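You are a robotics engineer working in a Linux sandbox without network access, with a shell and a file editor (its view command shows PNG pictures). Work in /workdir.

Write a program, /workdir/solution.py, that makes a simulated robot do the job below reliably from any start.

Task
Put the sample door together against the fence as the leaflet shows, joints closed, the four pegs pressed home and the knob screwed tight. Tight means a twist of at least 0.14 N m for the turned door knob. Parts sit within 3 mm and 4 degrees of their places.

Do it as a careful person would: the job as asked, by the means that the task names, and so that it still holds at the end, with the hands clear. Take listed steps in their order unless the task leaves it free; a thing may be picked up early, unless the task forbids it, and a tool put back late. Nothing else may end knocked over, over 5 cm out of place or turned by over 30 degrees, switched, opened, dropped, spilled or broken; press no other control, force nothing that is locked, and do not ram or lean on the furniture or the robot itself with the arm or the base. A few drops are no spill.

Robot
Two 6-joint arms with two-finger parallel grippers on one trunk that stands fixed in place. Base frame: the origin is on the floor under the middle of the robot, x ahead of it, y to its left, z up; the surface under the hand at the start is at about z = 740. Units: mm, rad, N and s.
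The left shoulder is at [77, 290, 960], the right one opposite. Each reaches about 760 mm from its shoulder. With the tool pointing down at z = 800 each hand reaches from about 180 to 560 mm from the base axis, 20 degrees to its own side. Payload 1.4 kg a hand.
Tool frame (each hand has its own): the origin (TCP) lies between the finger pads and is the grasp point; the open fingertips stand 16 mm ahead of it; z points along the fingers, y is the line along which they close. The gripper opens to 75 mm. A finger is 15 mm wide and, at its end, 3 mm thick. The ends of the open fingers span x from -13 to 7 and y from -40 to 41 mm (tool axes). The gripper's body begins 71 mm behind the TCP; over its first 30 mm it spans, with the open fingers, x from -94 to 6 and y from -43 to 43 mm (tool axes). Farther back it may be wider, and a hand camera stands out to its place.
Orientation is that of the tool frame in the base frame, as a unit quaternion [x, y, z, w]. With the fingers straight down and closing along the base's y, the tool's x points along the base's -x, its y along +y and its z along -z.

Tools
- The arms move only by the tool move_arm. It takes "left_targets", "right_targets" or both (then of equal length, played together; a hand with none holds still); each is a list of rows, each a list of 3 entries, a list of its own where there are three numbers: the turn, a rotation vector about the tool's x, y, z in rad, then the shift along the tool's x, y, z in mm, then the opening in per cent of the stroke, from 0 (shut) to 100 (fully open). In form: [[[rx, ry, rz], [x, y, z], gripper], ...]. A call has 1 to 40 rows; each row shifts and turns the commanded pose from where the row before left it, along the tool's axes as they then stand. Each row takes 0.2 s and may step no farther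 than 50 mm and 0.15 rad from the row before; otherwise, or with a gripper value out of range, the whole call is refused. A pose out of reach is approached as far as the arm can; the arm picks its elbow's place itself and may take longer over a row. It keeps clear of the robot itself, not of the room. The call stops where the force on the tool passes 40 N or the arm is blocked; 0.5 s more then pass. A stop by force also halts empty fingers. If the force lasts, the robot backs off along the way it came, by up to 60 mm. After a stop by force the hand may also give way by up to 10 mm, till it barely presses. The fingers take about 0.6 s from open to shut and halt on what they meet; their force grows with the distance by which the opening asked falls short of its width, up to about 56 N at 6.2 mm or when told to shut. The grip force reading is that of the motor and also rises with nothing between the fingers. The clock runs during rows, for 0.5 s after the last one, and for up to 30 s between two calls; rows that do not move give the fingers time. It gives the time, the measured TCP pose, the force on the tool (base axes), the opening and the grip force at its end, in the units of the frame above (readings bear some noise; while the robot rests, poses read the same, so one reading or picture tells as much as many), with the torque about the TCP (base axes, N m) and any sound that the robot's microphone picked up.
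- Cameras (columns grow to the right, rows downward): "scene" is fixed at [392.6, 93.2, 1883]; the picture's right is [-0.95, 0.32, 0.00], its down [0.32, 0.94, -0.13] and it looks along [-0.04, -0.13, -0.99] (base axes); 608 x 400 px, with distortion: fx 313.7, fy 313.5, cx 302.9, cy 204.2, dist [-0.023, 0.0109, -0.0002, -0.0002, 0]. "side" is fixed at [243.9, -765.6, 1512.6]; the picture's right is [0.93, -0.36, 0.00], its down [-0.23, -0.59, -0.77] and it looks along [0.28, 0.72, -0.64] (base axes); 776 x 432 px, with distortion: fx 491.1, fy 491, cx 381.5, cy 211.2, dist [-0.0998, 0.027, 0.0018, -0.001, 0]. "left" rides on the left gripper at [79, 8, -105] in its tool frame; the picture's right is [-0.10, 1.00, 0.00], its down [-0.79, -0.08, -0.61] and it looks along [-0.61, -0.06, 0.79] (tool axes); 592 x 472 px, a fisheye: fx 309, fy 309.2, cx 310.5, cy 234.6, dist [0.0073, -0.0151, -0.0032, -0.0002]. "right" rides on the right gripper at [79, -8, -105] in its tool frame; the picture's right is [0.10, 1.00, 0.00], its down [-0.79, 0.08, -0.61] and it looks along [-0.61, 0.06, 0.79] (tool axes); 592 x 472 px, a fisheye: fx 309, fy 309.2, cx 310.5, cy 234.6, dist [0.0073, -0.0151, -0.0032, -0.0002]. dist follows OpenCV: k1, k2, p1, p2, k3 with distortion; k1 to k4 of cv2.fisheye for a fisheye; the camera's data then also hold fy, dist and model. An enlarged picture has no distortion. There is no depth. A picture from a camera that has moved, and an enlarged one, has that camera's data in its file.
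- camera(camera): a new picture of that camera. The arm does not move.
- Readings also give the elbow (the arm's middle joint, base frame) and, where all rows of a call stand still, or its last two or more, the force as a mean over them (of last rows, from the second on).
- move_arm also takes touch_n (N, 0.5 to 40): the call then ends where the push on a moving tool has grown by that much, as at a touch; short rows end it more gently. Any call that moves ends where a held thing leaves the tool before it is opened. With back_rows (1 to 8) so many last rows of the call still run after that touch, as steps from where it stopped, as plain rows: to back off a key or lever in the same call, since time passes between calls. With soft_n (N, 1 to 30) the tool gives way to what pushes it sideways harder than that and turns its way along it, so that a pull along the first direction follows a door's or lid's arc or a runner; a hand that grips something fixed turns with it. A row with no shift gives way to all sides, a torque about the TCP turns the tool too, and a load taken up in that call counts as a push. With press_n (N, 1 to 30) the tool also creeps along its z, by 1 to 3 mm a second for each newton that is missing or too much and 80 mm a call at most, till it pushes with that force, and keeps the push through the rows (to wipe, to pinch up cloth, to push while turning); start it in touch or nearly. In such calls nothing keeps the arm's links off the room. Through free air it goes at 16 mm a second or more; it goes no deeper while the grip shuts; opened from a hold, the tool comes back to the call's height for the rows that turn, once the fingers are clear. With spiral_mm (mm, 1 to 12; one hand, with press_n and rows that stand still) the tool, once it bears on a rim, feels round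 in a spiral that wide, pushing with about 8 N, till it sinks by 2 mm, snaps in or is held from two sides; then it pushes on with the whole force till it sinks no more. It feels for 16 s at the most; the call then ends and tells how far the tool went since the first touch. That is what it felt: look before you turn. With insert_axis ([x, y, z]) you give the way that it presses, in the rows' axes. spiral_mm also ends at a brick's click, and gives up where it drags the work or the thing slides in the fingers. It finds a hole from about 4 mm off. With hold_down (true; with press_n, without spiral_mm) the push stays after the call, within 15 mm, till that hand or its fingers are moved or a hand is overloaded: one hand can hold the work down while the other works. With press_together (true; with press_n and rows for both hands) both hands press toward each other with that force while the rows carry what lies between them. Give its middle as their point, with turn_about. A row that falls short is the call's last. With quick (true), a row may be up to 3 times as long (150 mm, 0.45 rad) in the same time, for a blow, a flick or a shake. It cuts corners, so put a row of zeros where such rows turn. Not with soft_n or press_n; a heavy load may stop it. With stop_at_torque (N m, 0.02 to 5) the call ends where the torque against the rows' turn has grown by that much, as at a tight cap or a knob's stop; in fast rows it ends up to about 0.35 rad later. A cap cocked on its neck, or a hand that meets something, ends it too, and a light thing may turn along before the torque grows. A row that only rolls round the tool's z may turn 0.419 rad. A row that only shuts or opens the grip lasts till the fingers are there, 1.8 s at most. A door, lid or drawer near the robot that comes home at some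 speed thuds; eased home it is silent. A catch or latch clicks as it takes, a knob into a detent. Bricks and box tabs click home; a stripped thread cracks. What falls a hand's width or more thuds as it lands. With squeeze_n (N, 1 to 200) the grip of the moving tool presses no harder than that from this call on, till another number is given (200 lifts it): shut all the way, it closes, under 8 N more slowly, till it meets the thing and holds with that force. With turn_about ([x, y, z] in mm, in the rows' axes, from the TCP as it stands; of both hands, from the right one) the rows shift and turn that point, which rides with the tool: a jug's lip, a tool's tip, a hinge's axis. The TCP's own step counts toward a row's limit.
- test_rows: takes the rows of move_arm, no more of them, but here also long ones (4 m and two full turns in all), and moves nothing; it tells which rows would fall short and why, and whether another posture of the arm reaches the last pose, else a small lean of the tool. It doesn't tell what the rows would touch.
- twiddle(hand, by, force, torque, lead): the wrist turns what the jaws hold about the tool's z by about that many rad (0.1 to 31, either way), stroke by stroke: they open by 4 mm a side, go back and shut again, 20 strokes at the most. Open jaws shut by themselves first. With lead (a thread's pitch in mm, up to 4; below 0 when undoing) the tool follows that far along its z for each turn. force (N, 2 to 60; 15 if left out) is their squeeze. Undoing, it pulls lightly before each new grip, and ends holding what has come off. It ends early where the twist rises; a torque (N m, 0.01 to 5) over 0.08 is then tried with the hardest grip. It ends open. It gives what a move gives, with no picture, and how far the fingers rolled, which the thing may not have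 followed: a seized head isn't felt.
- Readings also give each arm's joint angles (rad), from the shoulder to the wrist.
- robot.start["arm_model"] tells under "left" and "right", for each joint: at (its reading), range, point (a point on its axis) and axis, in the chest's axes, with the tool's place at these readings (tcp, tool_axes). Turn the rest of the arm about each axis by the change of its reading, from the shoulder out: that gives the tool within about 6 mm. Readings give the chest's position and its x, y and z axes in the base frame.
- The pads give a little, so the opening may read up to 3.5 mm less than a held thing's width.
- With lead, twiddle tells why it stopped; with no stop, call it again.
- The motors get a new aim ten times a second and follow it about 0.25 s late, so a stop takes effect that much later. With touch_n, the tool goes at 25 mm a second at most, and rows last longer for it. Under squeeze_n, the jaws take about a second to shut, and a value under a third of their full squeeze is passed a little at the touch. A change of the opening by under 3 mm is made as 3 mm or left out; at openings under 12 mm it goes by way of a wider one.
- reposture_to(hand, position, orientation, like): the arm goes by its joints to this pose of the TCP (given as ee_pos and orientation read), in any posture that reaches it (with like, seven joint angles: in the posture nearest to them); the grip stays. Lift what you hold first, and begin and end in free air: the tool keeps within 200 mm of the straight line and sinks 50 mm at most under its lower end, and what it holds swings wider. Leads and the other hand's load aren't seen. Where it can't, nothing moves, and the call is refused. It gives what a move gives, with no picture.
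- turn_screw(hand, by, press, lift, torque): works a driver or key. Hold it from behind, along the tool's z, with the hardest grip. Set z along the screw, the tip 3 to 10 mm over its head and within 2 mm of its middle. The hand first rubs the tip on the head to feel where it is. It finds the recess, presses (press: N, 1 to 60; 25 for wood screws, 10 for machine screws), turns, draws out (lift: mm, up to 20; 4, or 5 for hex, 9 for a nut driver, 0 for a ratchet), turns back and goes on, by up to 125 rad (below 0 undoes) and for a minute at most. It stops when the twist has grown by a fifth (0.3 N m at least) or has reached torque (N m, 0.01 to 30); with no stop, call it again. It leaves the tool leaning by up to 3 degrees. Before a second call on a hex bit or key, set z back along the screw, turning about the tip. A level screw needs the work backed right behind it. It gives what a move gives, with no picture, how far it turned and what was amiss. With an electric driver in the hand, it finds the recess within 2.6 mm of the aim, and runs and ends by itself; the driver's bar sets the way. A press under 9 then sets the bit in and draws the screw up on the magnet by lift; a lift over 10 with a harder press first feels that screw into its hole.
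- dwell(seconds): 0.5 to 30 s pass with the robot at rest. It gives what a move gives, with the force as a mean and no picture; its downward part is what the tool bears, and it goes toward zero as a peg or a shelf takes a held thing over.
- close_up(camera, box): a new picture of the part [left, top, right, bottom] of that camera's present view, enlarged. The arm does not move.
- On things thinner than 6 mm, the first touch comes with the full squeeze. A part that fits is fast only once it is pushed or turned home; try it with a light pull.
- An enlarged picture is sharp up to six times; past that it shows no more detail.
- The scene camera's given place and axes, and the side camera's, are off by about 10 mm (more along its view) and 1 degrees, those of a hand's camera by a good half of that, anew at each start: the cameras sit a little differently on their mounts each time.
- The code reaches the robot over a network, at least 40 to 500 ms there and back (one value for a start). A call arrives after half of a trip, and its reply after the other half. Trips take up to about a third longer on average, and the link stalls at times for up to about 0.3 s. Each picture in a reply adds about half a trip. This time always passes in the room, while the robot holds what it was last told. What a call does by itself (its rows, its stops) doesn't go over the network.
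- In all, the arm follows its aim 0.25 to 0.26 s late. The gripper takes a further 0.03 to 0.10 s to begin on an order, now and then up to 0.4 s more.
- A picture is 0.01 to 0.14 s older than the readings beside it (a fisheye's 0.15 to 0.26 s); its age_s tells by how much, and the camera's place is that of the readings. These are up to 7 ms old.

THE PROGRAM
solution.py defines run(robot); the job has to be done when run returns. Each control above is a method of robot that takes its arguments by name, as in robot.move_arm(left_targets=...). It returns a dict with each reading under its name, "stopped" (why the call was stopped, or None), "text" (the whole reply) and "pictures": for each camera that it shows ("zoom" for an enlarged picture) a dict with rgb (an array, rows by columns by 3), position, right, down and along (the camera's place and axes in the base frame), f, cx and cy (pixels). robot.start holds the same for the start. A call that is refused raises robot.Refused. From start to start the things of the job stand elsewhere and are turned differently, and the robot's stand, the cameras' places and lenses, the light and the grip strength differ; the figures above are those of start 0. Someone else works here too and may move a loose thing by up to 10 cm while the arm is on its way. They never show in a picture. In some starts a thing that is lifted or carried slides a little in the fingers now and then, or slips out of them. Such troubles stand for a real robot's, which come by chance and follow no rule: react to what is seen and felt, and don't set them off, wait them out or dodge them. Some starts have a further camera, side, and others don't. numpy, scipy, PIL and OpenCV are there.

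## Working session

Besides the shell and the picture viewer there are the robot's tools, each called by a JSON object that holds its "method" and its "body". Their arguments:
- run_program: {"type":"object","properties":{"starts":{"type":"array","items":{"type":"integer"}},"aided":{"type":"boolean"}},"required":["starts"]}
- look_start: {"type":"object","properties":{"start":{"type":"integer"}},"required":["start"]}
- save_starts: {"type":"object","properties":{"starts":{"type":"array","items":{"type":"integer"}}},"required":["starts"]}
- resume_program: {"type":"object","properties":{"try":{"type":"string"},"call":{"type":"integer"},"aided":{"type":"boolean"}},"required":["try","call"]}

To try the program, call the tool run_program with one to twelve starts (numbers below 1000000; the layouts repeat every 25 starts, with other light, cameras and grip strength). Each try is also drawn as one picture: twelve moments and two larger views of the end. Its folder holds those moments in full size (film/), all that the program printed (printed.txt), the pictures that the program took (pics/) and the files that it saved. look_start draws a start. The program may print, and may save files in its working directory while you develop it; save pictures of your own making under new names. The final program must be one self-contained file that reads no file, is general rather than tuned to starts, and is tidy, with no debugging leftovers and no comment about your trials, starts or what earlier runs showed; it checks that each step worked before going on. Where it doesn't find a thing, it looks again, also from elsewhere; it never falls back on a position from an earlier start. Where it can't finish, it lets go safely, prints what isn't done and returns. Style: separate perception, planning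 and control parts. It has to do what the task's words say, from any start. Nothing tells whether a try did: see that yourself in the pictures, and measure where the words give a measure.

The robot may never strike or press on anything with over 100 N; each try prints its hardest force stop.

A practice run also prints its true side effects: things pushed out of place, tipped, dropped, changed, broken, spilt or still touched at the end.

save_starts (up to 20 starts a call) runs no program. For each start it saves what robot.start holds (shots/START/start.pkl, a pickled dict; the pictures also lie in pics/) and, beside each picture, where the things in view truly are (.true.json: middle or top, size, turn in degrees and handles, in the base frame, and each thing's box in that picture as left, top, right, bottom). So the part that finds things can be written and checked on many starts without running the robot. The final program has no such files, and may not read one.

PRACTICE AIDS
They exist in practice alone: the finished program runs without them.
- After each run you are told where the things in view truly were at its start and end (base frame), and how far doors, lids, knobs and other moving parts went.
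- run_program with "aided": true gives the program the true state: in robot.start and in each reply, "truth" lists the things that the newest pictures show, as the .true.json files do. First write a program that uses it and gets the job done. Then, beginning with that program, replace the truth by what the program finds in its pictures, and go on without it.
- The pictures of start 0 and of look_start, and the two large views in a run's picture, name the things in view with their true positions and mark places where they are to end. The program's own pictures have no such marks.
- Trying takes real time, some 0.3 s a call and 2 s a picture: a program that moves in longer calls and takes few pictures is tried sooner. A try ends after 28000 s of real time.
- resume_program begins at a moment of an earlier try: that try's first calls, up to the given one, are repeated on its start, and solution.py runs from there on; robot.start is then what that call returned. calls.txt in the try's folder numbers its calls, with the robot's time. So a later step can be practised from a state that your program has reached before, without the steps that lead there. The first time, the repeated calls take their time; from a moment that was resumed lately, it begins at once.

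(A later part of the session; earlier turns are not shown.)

```bash
cd /workdir && cat src/70_job.py
```

```text
# ----------------------------------------------------------------------------
# The job
# ----------------------------------------------------------------------------

TRIES = 8


class Job:
    """Does whatever the bench shows to be next in the leaflet's order, till nothing is left."""

    def __init__(self, robot):
        self.worker = Worker(robot)
        self.bench = self.worker.bench
        self.door = Door(self.bench)
        self.begun = set()
        self.tries = collections.Counter()
        self.pushes = collections.Counter()
        self.silent = collections.Counter()
        self.closed_at = None
        self.tight = False

    def next_step(self):
        """What isn't done yet, and the method with its arguments that does it; None when the door is finished."""
        filled, strays = self.door.filled(), self.door.strays()
        empty = next((slot for slot in SLOTS if slot not in filled), None)
        short = self.short_slots(filled)
        holes = [] if empty else [functools.partial(self.door.hole, slot, side, filled[slot]) for slot, side in HOLES]
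        pegged = [self.door.standing_at("peg", hole()) in self.bench.ties for hole in holes]
        wanted = empty.kind if empty else "knob" if all(pegged) else "peg"
        astray = self.door.is_astray()
        if strays and (short or astray or [part.kind for part in strays] != [wanted]):
            return f"clearing the {strays[0].kind} out of the way", self.clear, strays[0]
        if astray:
            return "bringing the frame back to the fence", self.bring_back
        upcoming = TONGUED if TONGUED in filled and filled[TONGUED].pose[0, 3] < TONGUED.mouth - 10 else empty
        crooked = set(short) <= {upcoming} and self.crooked_rail(upcoming, filled)
        if crooked:
            return f"squaring the rails for {upcoming.name}", self.square, crooked, filled[crooked]
        if short:
            last = list(filled)[-1]
            slot = next((slot for slot in short if slot in RAILS and last is not TONGUED), last)
            return f"pushing {slot.name} home", self.push_home, slot, filled[slot]
        if not empty and abs(filled[TONGUED].pose[1, 3]) > (1.2 if self.tight else 2.5):
            return "squaring the door", self.shift, filled[TONGUED], lambda: 0.0
        if empty:
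            return f"laying {empty.name}", self.lay, empty
        if not all(pegged):
            number = pegged.index(False)
            return f"pressing peg {number + 1} home", self.fit_peg, holes[number], filled[HOLES[number][0]], self.door.hole(*HOLES[number])
        if not self.tight:
            return "screwing the knob tight", self.fit_knob, functools.partial(self.door.stud, filled[TONGUED])
        return None

    def short_slots(self, filled):
        """The slots whose parts have yet to be pushed home.

        The tongued stile takes all others along. It is closed by a firm push, and again if it has given since.
        """
        if TONGUED in filled and filled[TONGUED].pose[0, 3] > TONGUED.mouth:
            return [TONGUED] if self.closed_at is None or filled[TONGUED].pose[0, 3] < self.closed_at - 0.9 else []
        return [slot for slot, part in filled.items() if slot.lacking(part) > HOME]

    def crooked_rail(self, slot, filled):
        """The rail whose rear tenon has to be set right before a slot's part can come in; None if both will do."""
        if slot not in (*BOARDS, TONGUED):
            return None
        outward = [(self.door.tenon(rail, filled[rail], -1)[1] - filled[GROOVED].pose[1, 3]) * side - HOLE_Y
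                   for rail, side in zip(RAILS, both(1))]
        narrowest, widest, skew = (-1.2, 1.2, 2.5) if slot is TONGUED else (-2.5, 6, 3.5)
        if narrowest < sum(outward) < widest and abs(outward[1] - outward[0]) / 2 < skew:
            return None
        return RAILS[np.argmax(np.abs(outward))]

    def choose(self, kind, goal):
        """The loose part of a kind to take next: one that is in the way, else the nearest that a hand can take."""
        if not any(part.kind == kind for part in self.door.loose()):
            self.worker.survey()
            self.worker.scout(kind)
        strays = self.door.strays()

        def rank(part):
            awkward = part.has_fallen or part.bottom < -5 or not is_level(part)
            return part not in strays, awkward, round(part.middle[0] / 20), -abs(part.middle[1])
        parts = sorted((part for part in self.door.loose() if part.kind == kind), key=rank)
        if not parts:
            raise Trouble(f"no loose {kind} is to be seen")
        return next((part for part in parts if len(parts) == 1 or self.worker.planner.fetch(part, goal)), parts[0])

    def clear(self, part):
        self.worker.take(part, Goal([], usual_grips(part.kind)), aside=True)

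    def lay(self, slot, part=None):
        """Set a part down at the entry of its slot. One that has got stuck on its way in is drawn back first."""
        arm = self.worker.take(part or self.choose(slot.kind, slot.goal), slot.goal)
        if part and arm.load[0, 3] > slot.entry[0, 3] + 2:
            self.worker.withdraw(arm, slot.entry[0, 3])
        self.pushes[slot] = 0
        tolerance = spread(1.5, 1.5, 1.2, 1) if slot in BOARDS else np.r_[1.5, 0.6, spread(0, 0.7, 1.2, 1)[2:]]
        point = (-slot.rear * 99, 1, 0) if slot in RAILS else (0, 0, 0)
        self.worker.put(arm, lambda: self.door.entry(slot), tolerance, point)

    def push_home(self, slot, part):
        """Push a part home, more firmly each time. A rail that is caught at its mortise is set straight first.

        A part that stays short after all that is laid anew.
        """
        tries = self.pushes[slot]
        self.pushes[slot] += 1
        inside = part.pose[0, 3] > slot.mouth + 12
        if tries >= (5 if inside or slot is TONGUED else 3) and slot.lacking(part) > HOME and not self.door.is_pegged:
            self.bench.release(part)
            self.lay(slot, part)
        elif slot is TONGUED:
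            self.close(part, tries)
        else:
            if tries and slot in RAILS and not inside:
                place = self.door.straight(slot, part) @ flat(0, -0.7 * tries)
                self.worker.steer(part, shoulder_grips(-slot.rear), place)
            hanging = math.copysign(55, yaw_of(part.pose)) if slot in BOARDS and abs(yaw_of(part.pose)) > 0.045 else 0
            self.worker.shove(part, lambda: self.door.home(slot, part), slot.rear_face, min(3 + 4 * tries, 12), hanging)
        if slot.lacking(part) <= HOME:
            self.pushes[slot] = 0
            filled = self.door.filled()
            for held in RAILS if slot is TONGUED else {slot} & {*BOARDS}:
                self.bench.tie(filled[held], filled[GROOVED], filled[GROOVED].pose @ inverse(GROOVED.place) @ held.place)

    def close(self, stile, tries):
        """Line the tongued stile up and push it over the tenons. If one end hangs back, that end is pushed level first."""
        line = functools.partial(self.door.middle_line, TONGUED)
        if stile.pose[0, 3] < TONGUED.mouth + 4 and abs(line() - stile.pose[1, 3]) > ON_LINE / (2 if tries else 1):
            self.shift(stile, line)
        x, yaw = stile.pose[0, 3], yaw_of(stile.pose)
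        if abs(yaw) > 0.02 and TONGUED.mouth - 3 < x < TONGUED.place[0, 3] - 4:
            aim = flat(x + HOLE_Y * abs(yaw) + 2, stile.pose[1, 3])
            self.worker.shove(stile, lambda: aim, TONGUED.rear_face, 4.0, math.copysign(80, yaw))
            return
        self.worker.shove(stile, lambda: self.door.home(TONGUED, stile), TONGUED.rear_face, 8.0,
                          mouth=TONGUED.mouth if x < TONGUED.mouth + 4 else None, slack=ON_LINE * (1.5 + 0.4 * tries))
        if TONGUED.lacking(stile) <= 2:
            self.closed_at = min(stile.pose[0, 3], TONGUED.place[0, 3] + 0.3)

    def shift(self, stile, line):
        """Push the tongued stile by one of its ends till its middle lies on a line."""
        face = (0, 1 if stile.pose[1, 3] > line() else -1)
        self.worker.inch(stile, lambda: shifted(stile.pose, y=line() - stile.pose[1, 3]), face)

    def square(self, slot, rail):
        self.worker.steer(rail, tenon_grips(slot.rear), self.door.straight(slot, rail))

    def bring_back(self):
        """Push the frame in line with the stops, and walk it in between them."""
        self.worker.survey()
        if not self.door.is_astray():
            return
        self.closed_at = None
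        open_behind = list(self.door.built())[-1] in BOARDS
        with self.bench.frame_as_one() as frame:
            for _ in range(40):
                ends = front_corners(frame.pose)
                off_line = carry(frame.pose, frame.shape.middle)[1]
                if abs(off_line) > (9 if ends[:, 0].max() > STOP_X else 4) or abs(yaw_of(frame.pose)) > 0.1:
                    self.line_frame_up(frame)
                elif ends[:, 0].min() < FENCE_X - 9:
                    self.walk_frame(frame, ends)
                else:
                    return
                if open_behind:
                    self.worker.gather(frame)
        raise Trouble("it doesn't go in between the stops")

    def line_frame_up(self, frame):
        push = self.worker.planner.slide(frame)
        if push is None:
            raise Trouble("no hand can push it the right way")
        face, along, step = push
        self.worker.shove(frame, lambda: frame.pose @ step, face, along=along)

    def walk_frame(self, frame, ends):
        """Push the end that lags past the other. If only the other is in, that goes over to its stop first, to make room."""
        lagging, leading = sorted(ends, key=lambda end: end[0] + 0.7 * abs(end[1]))
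        side = 1 if lagging[1] > 0 else -1
        if lagging[0] < STOP_X + 1.5 < leading[0]:
            def at_its_stop():
                return shifted(frame.pose, y=-131.6 * side - carry(frame.pose, (FENCE_X, -130 * side, 0))[1])
            along = next((x for x in (105, 60) if self.worker.planner.can_push(frame, (0, side), x, frame.pose)), 20)
            self.worker.inch(frame, at_its_stop, (0, side), along)
        step = sliding(frame, REAR, side * HOLE_Y, min(leading[0] + 12, FENCE_X) - lagging[0])
        self.worker.shove(frame, lambda: frame.pose @ step, REAR, along=side * HOLE_Y)

    def fit_peg(self, hole, stile, home):
        """A peg is home once it has been heard to snap in. If it stays high, the frame is closed again first."""
        goal = Goal([hole(), raised(hole(), PEG_SEAT - THICKNESS)], usual_grips("peg"))
        standing = self.door.standing_at("peg", hole())
        peg = standing or self.choose("peg", goal)
        arm = self.worker.take(peg, goal)
        self.bench.release(peg)
        snaps = arm.snaps
        if standing:
            self.worker.sink(arm, hole())
        else:
            self.worker.seek(arm, hole)
        self.worker.press(arm, snaps)
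        height = max(arm.load[2, 3], PEG_SEAT)
        self.bench.built_in[peg] = raised(home, height - THICKNESS)
        self.worker.let_go(arm, pose((*hole()[:2, 3], height)))
        if arm.snaps == snaps:
            if height > PEG_SEAT + 3:
                self.closed_at = None
                raise Trouble("the peg sticks in its hole")
            self.silent[peg] += 1
            if self.silent[peg] < 3:
                raise Trouble("the peg hasn't snapped in")
            print(f"While {self.task}: it is down as far as it goes, but it wasn't heard to snap in.")
        self.bench.tie(peg, stile, raised(hole(), PEG_SEAT - THICKNESS))

    def fit_knob(self, stud):
        goal = Goal([raised(stud(), -8)], round_grips("knob", (TURNING_TILT,)))
        knob = self.door.standing_at("knob", stud())
        if knob is None:
            knob = self.choose("knob", goal)
            self.worker.start_thread(self.worker.take(knob, goal), stud)
        self.bench.built_in[knob] = raised(TONGUED.place, THICKNESS)
        grip = goal.grips[0]
        arm = max(self.worker.arms, key=lambda arm: np.subtract(*self.worker.planner.sweep(arm, knob.pose, grip.tool))
                  - 0.8 * arm.parked)
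        self.worker.screw(arm, knob, stud, grip)
        self.tight, self.closed_at = True, None

    def advance(self):
        """Do the next step. Tells if there was none left."""
        if self.bench.stale:
            self.worker.survey()
        self.door.note_progress()
        step = self.next_step()
        if step is None:
            return True
        self.task, method, *arguments = step
        if self.task not in self.begun:
            self.begun.add(self.task)
            self.tries.clear()
        self.tries[self.task] += 1
        method(*arguments)
        return False

    def run(self):
        self.task = "finding the parts"
        for _ in range(120):
            try:
                if self.advance():
                    self.worker.survey()
                    if self.next_step() is None:
                        print("The door is finished.")
                        return
            except Trouble as trouble:
                print(f"While {self.task}: {trouble}.")
                self.tries["trouble"] += 0.4
                with contextlib.suppress(Trouble):
                    self.worker.recover()
            if max(self.tries.values(), default=0) > TRIES:
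                break
        print(f"Not done: {self.task} and the steps after it.")
        with contextlib.suppress(Trouble):
            self.worker.recover()
            for arm in self.worker.arms:
                self.worker.park(arm)


def run(robot):
    Job(robot).run()
```

```bash
cd /workdir && cat src/40_planning.py
```

```text
# ----------------------------------------------------------------------------
# Planning: grips
# ----------------------------------------------------------------------------

DOWN = np.diag([-1.0, 1.0, -1.0])
FINGERTIP = 16.0
STROKE = 75.0
TRAVEL_HEIGHT = 50.0
FINGER_ROOM = 8.0
FINGER_BACKS = 1.8
JOINT_ROOM = 0.06
LAYING_ROOM = 2.0
HOME = 2.5
REAR = (-1, 0)
TURNING_TILT = 11
HAND = Shape([Solid(box((-94, 6), both(43), (-71, -101)), BLACK), Solid(box((60, 100), both(30), (-90, -125)), BLACK)],
             step=8)
SPINS = [flat(0, 0, angle) for angle in np.radians(np.arange(0, 360, 15))]


def pointing(x, y, z, yaw, tilt):
    """A tool pose with the fingertips over (x, y) and z above the ground, swung forward by tilt."""
    turn = rotation((0, 0, yaw)) @ rotation((0, -tilt, 0)) @ DOWN
    return pose((x, y, z + 6.5 * abs(math.sin(tilt))), turn) @ pose((0, 0, -FINGERTIP))


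def raised(place, height):
    return shifted(place, z=height)


def facing(place, yaw):
    """A level pose at the same point."""
    return flat(*place[:2, 3], yaw, place[2, 3])


def levelled(place):
    """A flat part's pose, tipped level about its middle."""
    middle = carry(place, (0, 0, THICKNESS / 2))
    return flat(*middle[:2], yaw_of(place), middle[2] - THICKNESS / 2)


def clamped(kind, hold):
    """How a part lies in the hand once the pads have shut on it: square to them and midway between."""
    if kind in FLAT_PARTS or abs(hold[1, 2]) > 0.7:
        axis = hold[:3, np.abs(hold[1, :2]).argmax() if kind in FLAT_PARTS else 2]
        turn = rotation(np.cross(axis * np.sign(axis[1]), (0, 1, 0)))
    else:
        turn = rotation(np.cross(hold[:3, 2], unit(hold[:3, 2] * (1, 0, 1))))
    middle = SHAPES[kind].middle
    return pose(carry(hold, middle) * (1, 0, 1), turn @ hold[:3, :3]) @ pose(-middle)


class Grip:
    """A way to hold or push a part: the tool's pose in the part's frame, the opening to come with and a cost."""

    def __init__(self, tool, width, cost, room=FINGER_ROOM):
        self.tool = tool
        self.width = width
        self.opening = width + 2 * room
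        self.cost = cost


@functools.lru_cache(maxsize=None)
def flat_grips(kind, offsets=(0, -25, 25, -50, 50), tilts=(0, 10, 20, 30, 40), height=3, room=FINGER_ROOM):
    """Grips across a flat part, along its length and with the hand leaning along it."""
    shape = SHAPES[kind]
    size = shape.high - shape.low
    along = 0.0 if size[0] > size[1] else math.pi / 2
    return [Grip(flat(*shape.middle[:2], yaw) @ pointing(offset + 7 * math.tan(tilt), 0, height, 0, tilt),
                 size[:2].min(), (offset / 45) ** 2 + 2 * (tilt - 0.1) ** 2 + (height - 3 + FINGER_ROOM - room) / 3, room)
            for yaw, offset, tilt in itertools.product((along, along + math.pi), offsets, np.radians(tilts))]


def awkward_grips(part):
    """Shallow and narrow grips for a flat part that is hemmed in, rolled with it if it leans."""
    tipped = inverse(levelled(part.pose)) @ part.pose
    grips = []
    for share in (0,) if is_level(part) else (0, 0.5, 1):
        for height, room in itertools.product((3, 6, 9), (8, 5, 3.5)):
            for grip in flat_grips(part.kind, (0, -35, 35, -65, 65), (0, 20, 35), height, room):
                tool = blend(pose((0, 0, 9)), tipped @ pose((0, 0, 9)), share) @ pose((0, 0, -9)) @ grip.tool
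                section = carry(inverse(tool) @ tipped, part.shape.points)
                section = section[np.abs(section[:, 0]) < 12]
                across = section[section[:, 2] < FINGERTIP - 2, 1]
                if len(across) and np.ptp(across) > np.ptp(section[:, 1]) - 6:
                    centred = tool @ pose((0, (section[:, 1].max() + section[:, 1].min()) / 2, 0))
                    grips.append(Grip(centred, np.ptp(section[:, 1]), grip.cost + 2 * lean_of(tipped) * (1 - share), room))
    return grips


def pinching(x, z, tilt, floor=0.0):
    """A tool pose with the pads on a point in the plane y = 0, as far as the floor allows."""
    height = max(z - 8.5 * math.cos(tilt) - 6.5 * abs(math.sin(tilt)), floor + 1.6)
    return pointing(x + 8.5 * math.sin(tilt), 0, height, 0, tilt)


@functools.lru_cache(maxsize=None)
def round_grips(kind, tilts):
    """Grips on the top of a peg, which leave its foot free to enter a hole, or round the head of the knob."""
    grips = []
    for yaw, tilt in itertools.product(np.radians((0, -30, 30, -60, 60, -90, 90)), np.radians(tilts)):
        tool = pointing(2.3 - 6.1 * math.cos(tilt), 0, 21, 0, tilt) if kind == "peg" else pinching(0, KNOB_HEAD, tilt)
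        grips.append(Grip(flat(0, 0, yaw) @ tool, 8 if kind == "peg" else 31, yaw ** 2 + tilt ** 2))
    return grips


def fallen_grips(part, resting):
    """Grips on a round part that has fallen over, in which it can be put on the mat in a resting pose.

    They go across it, with the hand leaning along it, or on its ends; on the neck of a knob that is upside down.
    """
    axis, size = part.pose[:3, 2], part.shape.high - part.shape.low
    along = math.atan2(axis[1], axis[0])
    if axis[2] < -0.9:
        ways = [(1, 22, yaw, 0) for yaw in np.radians(np.arange(0, 360, 30))]
    else:
        ways = [(size[2] - 7.5, size[0], along + math.pi, 0), (size[2] - 7.5, size[0], along, 3)]
        ways += [(size[2] / 2, size[2], along + turn, 0.5) for turn in both(math.pi / 2)]
    tilts = np.radians((-43, -39, -35, -20, 0, 20, 35, 40, 42, 44, 47, 50))
    grips = []
    for (height, width, yaw, cost), tilt, (shift, room) in itertools.product(ways, tilts, ((0, 8), (0, 4), (-4.5, 8), (4.5, 8))):
        x, y, z = carry(part.pose, (0, 0, height))
        tool = inverse(part.pose) @ flat(x, y, yaw) @ pinching(shift, z, tilt, part.bottom)
        if any(hand_fits(raised(resting, -KIT_HEIGHT) @ spin @ tool, width + 2 * room, []) for spin in SPINS):
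            grips.append(Grip(tool, width, cost + 3 * tilt ** 2 + abs(shift) / 4 + (FINGER_ROOM - room) / 4, room))
    return grips


def on_its_side(kind):
    """The pose in which a round part is laid down, with a little room under it for the fingertips."""
    return raised(leaning_over(kind, math.pi / 2), LAYING_ROOM)


def usual_grips(kind):
    return flat_grips(kind) if kind in FLAT_PARTS else round_grips(kind, (0, TURNING_TILT, 20, 28, 35, 40, 45))


@functools.lru_cache(maxsize=None)
def pushers(shape, face, along=0):
    """Ways to set the fingers against the side of a flat thing that faces along (x, y), so far along that side.

    They are wide open on a long side that faces along x, nearly shut on a rail's line and shut on a side toward y.
    Where there is no other way, the hand stands crosswise.
    """
    part = Body("part", np.eye(4), shape=shape)
    if face[1]:
        spot, opening, tilts = (along, 0), 0.0, (0, 10, 20, 30, 40, 47)
    elif shape is SHAPES["rail"] or abs(along) >= HOLE_Y:
        spot, opening, tilts = (0, along or 1), 12.0, (10, 16, 22, 28, 35, 42)
    else:
        spot, opening, tilts = (0, along), STROKE, (0, 5, 10, 15, 20, 25, 32, 40, 47)
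    outward = np.array([*face, 0.0])
    grips = []
    crosswise = itertools.product(both(math.pi / 2), np.radians((0, 10))) if opening < STROKE else ()
    for yaw, tilt in (*itertools.product((0, math.pi), np.radians(tilts)), *crosswise):
        ahead = 12 * math.tan(tilt) * math.cos(yaw) * abs(face[1])
        tool = pointing(spot[0] + ahead, spot[1], 4.5, yaw, tilt)
        fingers = carry(tool, finger_shape(opening).points)
        fingers, away = fingers[fingers[:, 2] < THICKNESS], np.max(shape.corners @ outward) + 30
        for step, count in ((4, 75), (0.2, 21)):
            touching = depth_in(part, fingers + (away - step * np.arange(count))[:, None, None] * outward).max(axis=1) > 0
            away -= step * (touching.argmax() - 1)
        if touching.any():
            away += FINGER_BACKS * abs(tool[:3, 1] @ outward) - 0.2
            cost = 3 * (tilt - 0.55 + 0.3 * abs(face[1])) ** 2 + 5 * abs(math.sin(yaw))
            grips.append(Grip(shifted(tool, *away * outward), opening, cost, room=0))
    return grips


def footing(shape):
    """The middle of a flat thing's sole, and the mean square of the sole's distance from there."""
    sole = shape.points[shape.points[:, 2] < 0.1, :2]
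    return sole.mean(axis=0), sole.var(axis=0).sum()


def front_corners(place):
    """The corners of the frame that belong against the fence, with the frame at a pose."""
    return carry(place, [(FENCE_X, y, 0) for y in both(130)])


def sliding(frame, face, along, way):
    """The step, in its own axes, that friction lets the frame take when a spot on one of its faces is pushed so far.

    A push through the middle of its sole shifts it, and one off the middle turns it too.
    """
    middle, inertia = footing(frame.shape)
    lever = along - middle[abs(face[0])]
    shift = way / (1 + lever ** 2 / inertia)
    turn = shift * lever * (face[0] - face[1]) / inertia
    return flat(*middle, turn / 2) @ flat(*np.multiply(face, -shift), turn / 2) @ flat(*-middle)


@functools.lru_cache(maxsize=None)
def tenon_grips(end):
    """Ways to take the tenon at a rail's +x or -x end between the fingertips."""
    return [Grip(pointing(end * 91, 1, 4, math.pi * (end > 0), tilt), 24, 3 * (tilt - 0.45) ** 2, room=13)
            for tilt in np.radians((10, 20, 27, 35, 42))]


@functools.lru_cache(maxsize=None)
def shoulder_grips(end):
    """Ways to take a rail across, close to the shoulder at its +x or -x end."""
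    return [Grip(pointing(end * 60, 0, 4, math.pi * (end < 0), tilt), 37, 3 * (tilt - 0.3) ** 2)
            for tilt in np.radians((10, 20, 30, 40, 47))]


# ----------------------------------------------------------------------------
# Planning: which hand, which grip and by way of where
# ----------------------------------------------------------------------------

LANE = Body("lane", np.eye(4), shape=Shape([Solid(box((-165, FENCE_X), both(142), (-20, 40)), UNKNOWN)], step=500))


def room(points, bodies):
    """At least how far points lie from all these bodies."""
    centre = points.mean(axis=0)
    reach = np.linalg.norm(points - centre, axis=1).max() + 15
    near = [body for body in bodies
            if np.linalg.norm(body.middle - centre) < reach + np.linalg.norm(body.shape.high - body.shape.low) / 2]
    return min([15.0, points[:, 2].min() + KIT_HEIGHT] + [-depth_in(body, points).max() for body in near])


def outline_of(part, place, height=13.5):
    """Points round a part, at a height where they meet the other things on the mat."""
    return carry(place, part.shape.points[::5] * (1, 1, 0) + (0, 0, height))


def hand_fits(tool, opening, bodies):
    fingers = carry(tool, finger_shape(float(round(opening))).points[::3])
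    return room(fingers, bodies) > 1.5 and room(carry(tool, HAND.points), bodies) > 10


def grip_frame(arm, kind, place):
    """The frame that a part's grips are given in: level for a flat part, facing the arm for a round one that stands."""
    if kind not in ROUND_PARTS:
        return levelled(place)
    return facing(place, arm.calibration.bearing(place)) if lean_of(place) < 0.6 else place


def fits_at(arm, kind, grip, places, bodies):
    return all(hand_fits(grip_frame(arm, kind, place) @ grip.tool, grip.opening, bodies) for place in places)


def strain(arm, kind, grips, places):
    """For each grip and place, a cost that grows as the joints near their ends, there or above it."""
    tools = np.array([grip_frame(arm, kind, place) for place in places]) @ np.array([grip.tool for grip in grips])[:, None]
    high = tools.copy()
    high[..., 2, 3] += TRAVEL_HEIGHT
    margins = arm.calibration.margins(np.array([tools, high]).reshape(-1, 4, 4)).reshape(2, *tools.shape[:2]).min(axis=0)
    costs = np.where(margins > JOINT_ROOM, 0.1 / np.maximum(margins, JOINT_ROOM) ** 1.3, np.inf)
    return costs + np.array([[grip.cost] for grip in grips]) + 0.4 * arm.parked


class Planner:
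    """Chooses hands, grips and places for what the bench shows."""

    def __init__(self, arms, bench):
        self.arms = arms
        self.bench = bench

    def way(self, part, grips, places, arms=None):
        """The arm and grip that serve best at all these poses of a part, with room for the fingers; None if none does."""
        bodies = self.bench.others(part)
        rated = [(cost, arm, grip) for arm in (arms or self.arms) if grips
                 for cost, grip in zip(strain(arm, part.kind, grips, places).max(axis=1), grips) if cost < np.inf]
        for _, arm, grip in sorted(rated, key=lambda option: option[0]):
            if fits_at(arm, part.kind, grip, places, bodies):
                return arm, grip
        return None

    def sweep(self, arm, knob, tool):
        """The headings between which a hand can turn a knob: its left and right ends."""
        yaws = arm.calibration.bearing(knob) + np.radians(np.arange(-130, 131, 5))
        margins = arm.calibration.margins(np.array([facing(knob, yaw) @ tool for yaw in yaws]))
        runs = [list(run) for good, run in itertools.groupby(range(len(yaws)), lambda i: margins[i] > 0.12) if good]
        longest = max(runs, key=len, default=[0])
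        return yaws[longest[-1]], yaws[longest[0]]

    def free_places(self, part, aside, lying):
        """Poses in which a part rests on the mat with room all round it; aside means out of the door's way."""
        bodies = self.bench.others(part) + [LANE] * aside
        yaws = np.radians((0, 90, 180, 270) if part.kind in FLAT_PARTS else (90, 135, 180, 225, 270) if lying else (0,))
        resting = on_its_side(part.kind) if lying else np.eye(4)
        places = []
        for x, y, yaw in itertools.product(range(-120, 101, 20), range(-390, 391, 30), yaws):
            points = outline_of(part, flat(x, y, yaw))
            if np.all(np.abs(points[:, :2]) < KIT_HALF - 4 - 30 * lying) and room(points, bodies) > 13:
                places.append(flat(x, y, yaw) @ resting)
        return places

    def leg(self, part, arms, grips, ends, places):
        """For each place, the least cost of carrying a part between it and the ends in one grip."""
        costs, bodies = [np.full(len(places), np.inf)], self.bench.others(part)
        for arm in arms:
            at_ends = strain(arm, part.kind, grips, ends).max(axis=1) if ends else np.array([grip.cost for grip in grips])
            best = [index for index in np.argsort(at_ends)[:12 if ends else 24]
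                    if at_ends[index] < np.inf and fits_at(arm, part.kind, grips[index], ends, bodies)]
            if best:
                chosen = [grips[index] for index in best]
                costs += list(np.maximum(strain(arm, part.kind, chosen, places), at_ends[best, None]))
        return np.min(costs, axis=0)

    def stopover(self, part, goal, aside, holder=None, lying=False):
        """Where to set a part down so that it can go on to its goal: the arm, the grip and the place; None if nowhere.

        A round part that is in the hand may be thought of as spun about its axis.
        """
        if holder:
            spins = SPINS if part.kind in ROUND_PARTS else SPINS[:1]
            tool = inverse(holder.hold)
            if part.kind in FLAT_PARTS:
                tool = raised(tool, max(0, 2 - carry(tool, finger_shape(STROKE).corners)[:, 2].min()))
            arms, grips, starts = [holder], [Grip(spin @ tool, holder.opening, 0) for spin in spins], []
        else:
            arms, grips, starts = self.arms, usual_grips(part.kind), [part.pose]
        places = self.free_places(part, aside, lying)
        if not places:
            return None
        total = self.leg(part, arms, grips, starts, places)
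        total += np.minimum(self.leg(part, self.arms, goal.grips, goal.places, places), 50)
        total += [sum(np.linalg.norm(gap(place, end)[:3]) for end in (part.pose, *goal.places[:1])) / 600 for place in places]
        plans = []
        for index in np.argsort(total)[:60 if holder else 15]:
            way = self.way(part, grips, [*starts, places[index]], arms) if total[index] < np.inf else None
            plans += [(*way, places[index])] if way else []
            about = [shifted(places[index], x, y, -LAYING_ROOM) for x in both(6) for y in both(6)]
            if way and (not lying or self.way(part, goal.grips, about)):
                return plans[-1]
        return next(iter(plans), None)

    def parking(self, arm, goal, aside):
        """Where to set down what a hand holds. A round part that it can't stand up is laid so that it can be next."""
        part = arm.held
        plan = self.stopover(part, goal, aside, arm) or (aside and self.stopover(part, goal, False, arm))
        if plan or part.kind in FLAT_PARTS:
            return plan
        righting = fallen_grips(Body(part.kind, leaning_over(part.kind, math.pi / 2)), np.eye(4))
        return self.stopover(part, Goal([], righting), True, arm, lying=True)

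    def fetch(self, part, goal, aside=False):
        """How to pick a part up: the arm, the grip and whether that grip serves at the goal; None if it can't be done."""
        if part.has_fallen:
            way = (self.way(part, fallen_grips(part, np.eye(4)), [part.pose])
                   or self.way(part, fallen_grips(part, on_its_side(part.kind)), [part.pose]))
            return way and (*way, False)
        if is_level(part):
            way = None if aside else self.way(part, goal.grips, [part.pose, *goal.places])
            if way:
                return *way, True
            way = self.stopover(part, goal, aside)
            if way:
                return *way[:2], False
        way = self.way(part, awkward_grips(part) if part.kind in FLAT_PARTS else usual_grips(part.kind), [part.pose])
        return way and (*way, False)

    def drag(self, part, goal):
        """Where to draw a board or stile that lies out of reach: the face to draw by and the place; None if nowhere."""
        side = 1 if part.pose[0, 0] > 0 else -1
        best = None
        for distance in range(20, 141, 20):
            place = part.pose @ flat(-side * distance, 0)
            points = outline_of(part, place)
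            if room(points, self.bench.others(part)) < 6 or points[:, 0].min() < -KIT_HALF[0]:
                break
            if self.way(part, flat_grips(part.kind), [place]):
                best = (side, 0), place
                if self.way(part, flat_grips(part.kind, tilts=(0, 10, 20, 30)), [shifted(place, x=20), *goal.places]):
                    break
        return best

    def can_push(self, part, face, along, place):
        return self.way(part, pushers(part.shape, face, along), [part.pose @ flat(*np.multiply(face, 6)), place])

    def slide(self, frame):
        """The push that brings the frame best in line with the stops and meets nothing: the face, where on it and the step.

        From behind it is pushed on the rails' lines only, as they would stay behind otherwise.
        """
        middle, bodies = np.r_[footing(frame.shape)[0], 0], self.bench.others(frame)
        least = min(room(outline_of(frame, frame.pose, 7), bodies) - 0.3, 3)
        sides = (-40, round(middle[0]), 105)
        spots = {REAR: both(HOLE_Y), (1, 0): (0, *both(HOLE_Y)), (0, -1): sides, (0, 1): sides}
        pushes = [(face, along, sliding(frame, face, along, way))
                  for face in spots for along in spots[face] for way in (7, 12, 18, 24, 32)]

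        def cost(push):
            place = frame.pose @ push[2]
            front = front_corners(place)[:, 0].max() - (STOP_X - 20)
            return math.hypot(max(-0.3 * front, 3 * front), carry(place, middle)[1], 180 * yaw_of(place))
        for face, along, step in sorted(pushes, key=cost):
            places = [frame.pose @ blend(np.eye(4), step, share) for share in (0.5, 1)]
            if all(room(outline_of(frame, place, 7), bodies) > least for place in places):
                if self.can_push(frame, face, along, places[-1]):
                    return face, along, step
        return None


# ----------------------------------------------------------------------------
# Planning: the door
# ----------------------------------------------------------------------------

class Goal:
    """The poses in which a part has to be held, and the grips that will do for that."""

    def __init__(self, places, grips):
        self.places = places
        self.grips = grips


class Slot:
    """Where a flat part belongs. It is set down at the entry and pushed along x; at the mouth it meets the frame."""

    def __init__(self, name, kind, place, entry, mouth):
        self.name = name
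        self.kind = kind
        self.place = place
        self.entry = shifted(place, x=entry - place[0, 3])
        self.mouth = mouth
        self.rear = -1 if place[0, 0] > 0 else 1
        self.rear_face = (self.rear, 0)
        self.goal = Goal([self.entry], flat_grips(kind))

    def lacking(self, part):
        """How far a part is short of its place."""
        return self.place[0, 3] - part.pose[0, 3]

    def has_on_track(self, part):
        off = gap(self.place, part.pose)
        return (part.kind == self.kind and is_level(part) and np.all(np.abs(off[1:]) < spread(10, 8, 3)[1:])
                and self.entry[0, 3] - 15 < part.pose[0, 3] < self.place[0, 3] + 6)


SLOTS = [Slot("the grooved stile", "grooved stile", flat(112, 0), 76, 84),
         Slot("the right rail", "rail", flat(21, -111), -11, -3),
         Slot("the left rail", "rail", flat(21, 111, math.pi), -11, -3),
         *(Slot(f"board {number + 1}", "board", flat(75 - 36 * number, 0), -103, -62) for number in range(4)),
         Slot("the tongued stile", "tongued stile", flat(-70, 0), -112, -97)]
GROOVED, RAILS, BOARDS, TONGUED = SLOTS[0], SLOTS[1:3], SLOTS[3:7], SLOTS[7]
HOLES = [(slot, side) for slot in (GROOVED, TONGUED) for side in both(1)]


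class Door:
    """Tells from the bench how far the door has got."""

    def __init__(self, bench):
        self.bench = bench

    @property
    def is_pegged(self):
        return any(part.kind == "peg" for part in self.bench.built_in)

    def built(self):
        """The parts that are built in, by their slots."""
        return {slot: part for slot in SLOTS for part, place in self.bench.built_in.items() if np.all(place == slot.place)}

    def is_astray(self):
        """Whether the frame has left its place between the stops."""
        return any(not slot.has_on_track(part) or slot is GROOVED and slot.lacking(part) > 12
                   for slot, part in self.built().items())

    def filled(self):
        """The part in each slot, or on its way in, up to the first empty slot."""
        parts = self.built()
        for slot in () if self.is_astray() else (slot for slot in SLOTS if slot not in parts):
            found = [part for part in self.bench.parts if slot.has_on_track(part) and part not in parts.values()]
            if not found:
                break
            parts[slot] = min(found, key=slot.lacking)
        return parts

    def note_progress(self):
        """The parts that have come home, one after the other, are built in."""
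        for slot, part in itertools.takewhile(lambda pair: pair[0].lacking(pair[1]) <= HOME, self.filled().items()):
            self.bench.built_in[part] = slot.place

    def loose(self):
        filled = self.filled()
        placed = [*filled.values(), *self.bench.built_in]
        if TONGUED in filled:
            placed += [self.standing_at("peg", self.hole(slot, side, filled[slot])) for slot, side in HOLES]
            placed.append(self.standing_at("knob", self.stud(filled[TONGUED])))
        return [part for part in self.bench.parts if part not in placed]

    def strays(self):
        """Loose parts that are in the door's way, or that lean on another part. The highest come first."""
        def leaning(part):
            others = self.bench.others(part, self.bench.kit)
            return not is_level(part) and room(carry(part.pose, part.shape.points), others) < 2 < part.middle[2] - 9
        found = [part for part in self.loose() if leaning(part) or depth_in(LANE, carry(part.pose, part.shape.points)).max() > 0]
        return sorted(found, key=lambda part: -part.middle[2])

    def tenon(self, slot, part, end):
        """The middle of the tip of a rail's front (1) or rear (-1) tenon."""
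        return carry(part.pose, (-end * slot.rear * 99, 1, THICKNESS / 2))

    def middle_line(self, slot):
        """The y along which a slot's part has to come in."""
        parts = self.filled()
        if slot in RAILS and GROOVED in parts:
            return slot.place[1, 3] + parts[GROOVED].pose[1, 3]
        if slot is not GROOVED and all(rail in parts for rail in RAILS):
            return np.mean([self.tenon(rail, parts[rail], -1)[1] for rail in RAILS])
        return slot.place[1, 3]

    def entry(self, slot):
        return shifted(slot.entry, y=self.middle_line(slot) - slot.entry[1, 3])

    def straight(self, slot, rail):
        """A rail's pose if it lay square to its mortise, as far in as it is."""
        return shifted(slot.place, x=-slot.lacking(rail), y=self.filled()[GROOVED].pose[1, 3])

    def home(self, slot, part):
        """Where to push a part: to its place, but along its own line as long as it is short of the mouth."""
        stile = self.filled().get(GROOVED)
        if slot is TONGUED:
            return shifted(slot.place, y=self.middle_line(slot) if part.pose[0, 3] < slot.mouth + 12 else part.pose[1, 3])
        return slot.place if slot is GROOVED or stile is None else shifted(slot.place, y=stile.pose[1, 3])

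    def hole(self, slot, side, stile=None):
        """The top of a peg's hole, in a stile that is in its place unless it is given."""
        inset = HOLE_INSET if slot is TONGUED else -HOLE_INSET
        return pose(carry(stile.pose if stile else slot.place, (inset, side * HOLE_Y, THICKNESS)))

    def stud(self, stile=None):
        return pose(carry(stile.pose if stile else TONGUED.place, (0, 0, STUD_TOP)))

    def standing_at(self, kind, place):
        """The peg that stands in a hole, or the knob on the stud; None if there is none."""
        for part in self.bench.of_kind(kind):
            off = part.pose[:3, 3] - place[:3, 3]
            if not part.has_fallen and np.linalg.norm(off[:2]) < 6 and off[2] < -2:
                return part
        return None


class Seeker:
    """Where a hole or the stud may truly lie, relative to where it is seen."""

    CAPTURE = 0.85

    def __init__(self):
        self.spots = np.array(list(itertools.product(np.arange(-3, 3.1, 0.25), repeat=2)))
        self.chances = np.exp(-0.5 * np.square(self.spots / 0.8).sum(axis=1))

    def caught(self, offsets, blur):
        return ndtr((self.CAPTURE - np.linalg.norm(self.spots - offsets[..., None, :], axis=-1)) / blur)

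    def best(self):
        return self.spots[np.argmax(self.caught(self.spots, 0.5) @ self.chances)]

    def missed(self, offset):
        self.chances *= 1 - 0.9 * self.caught(offset, 0.25)
```

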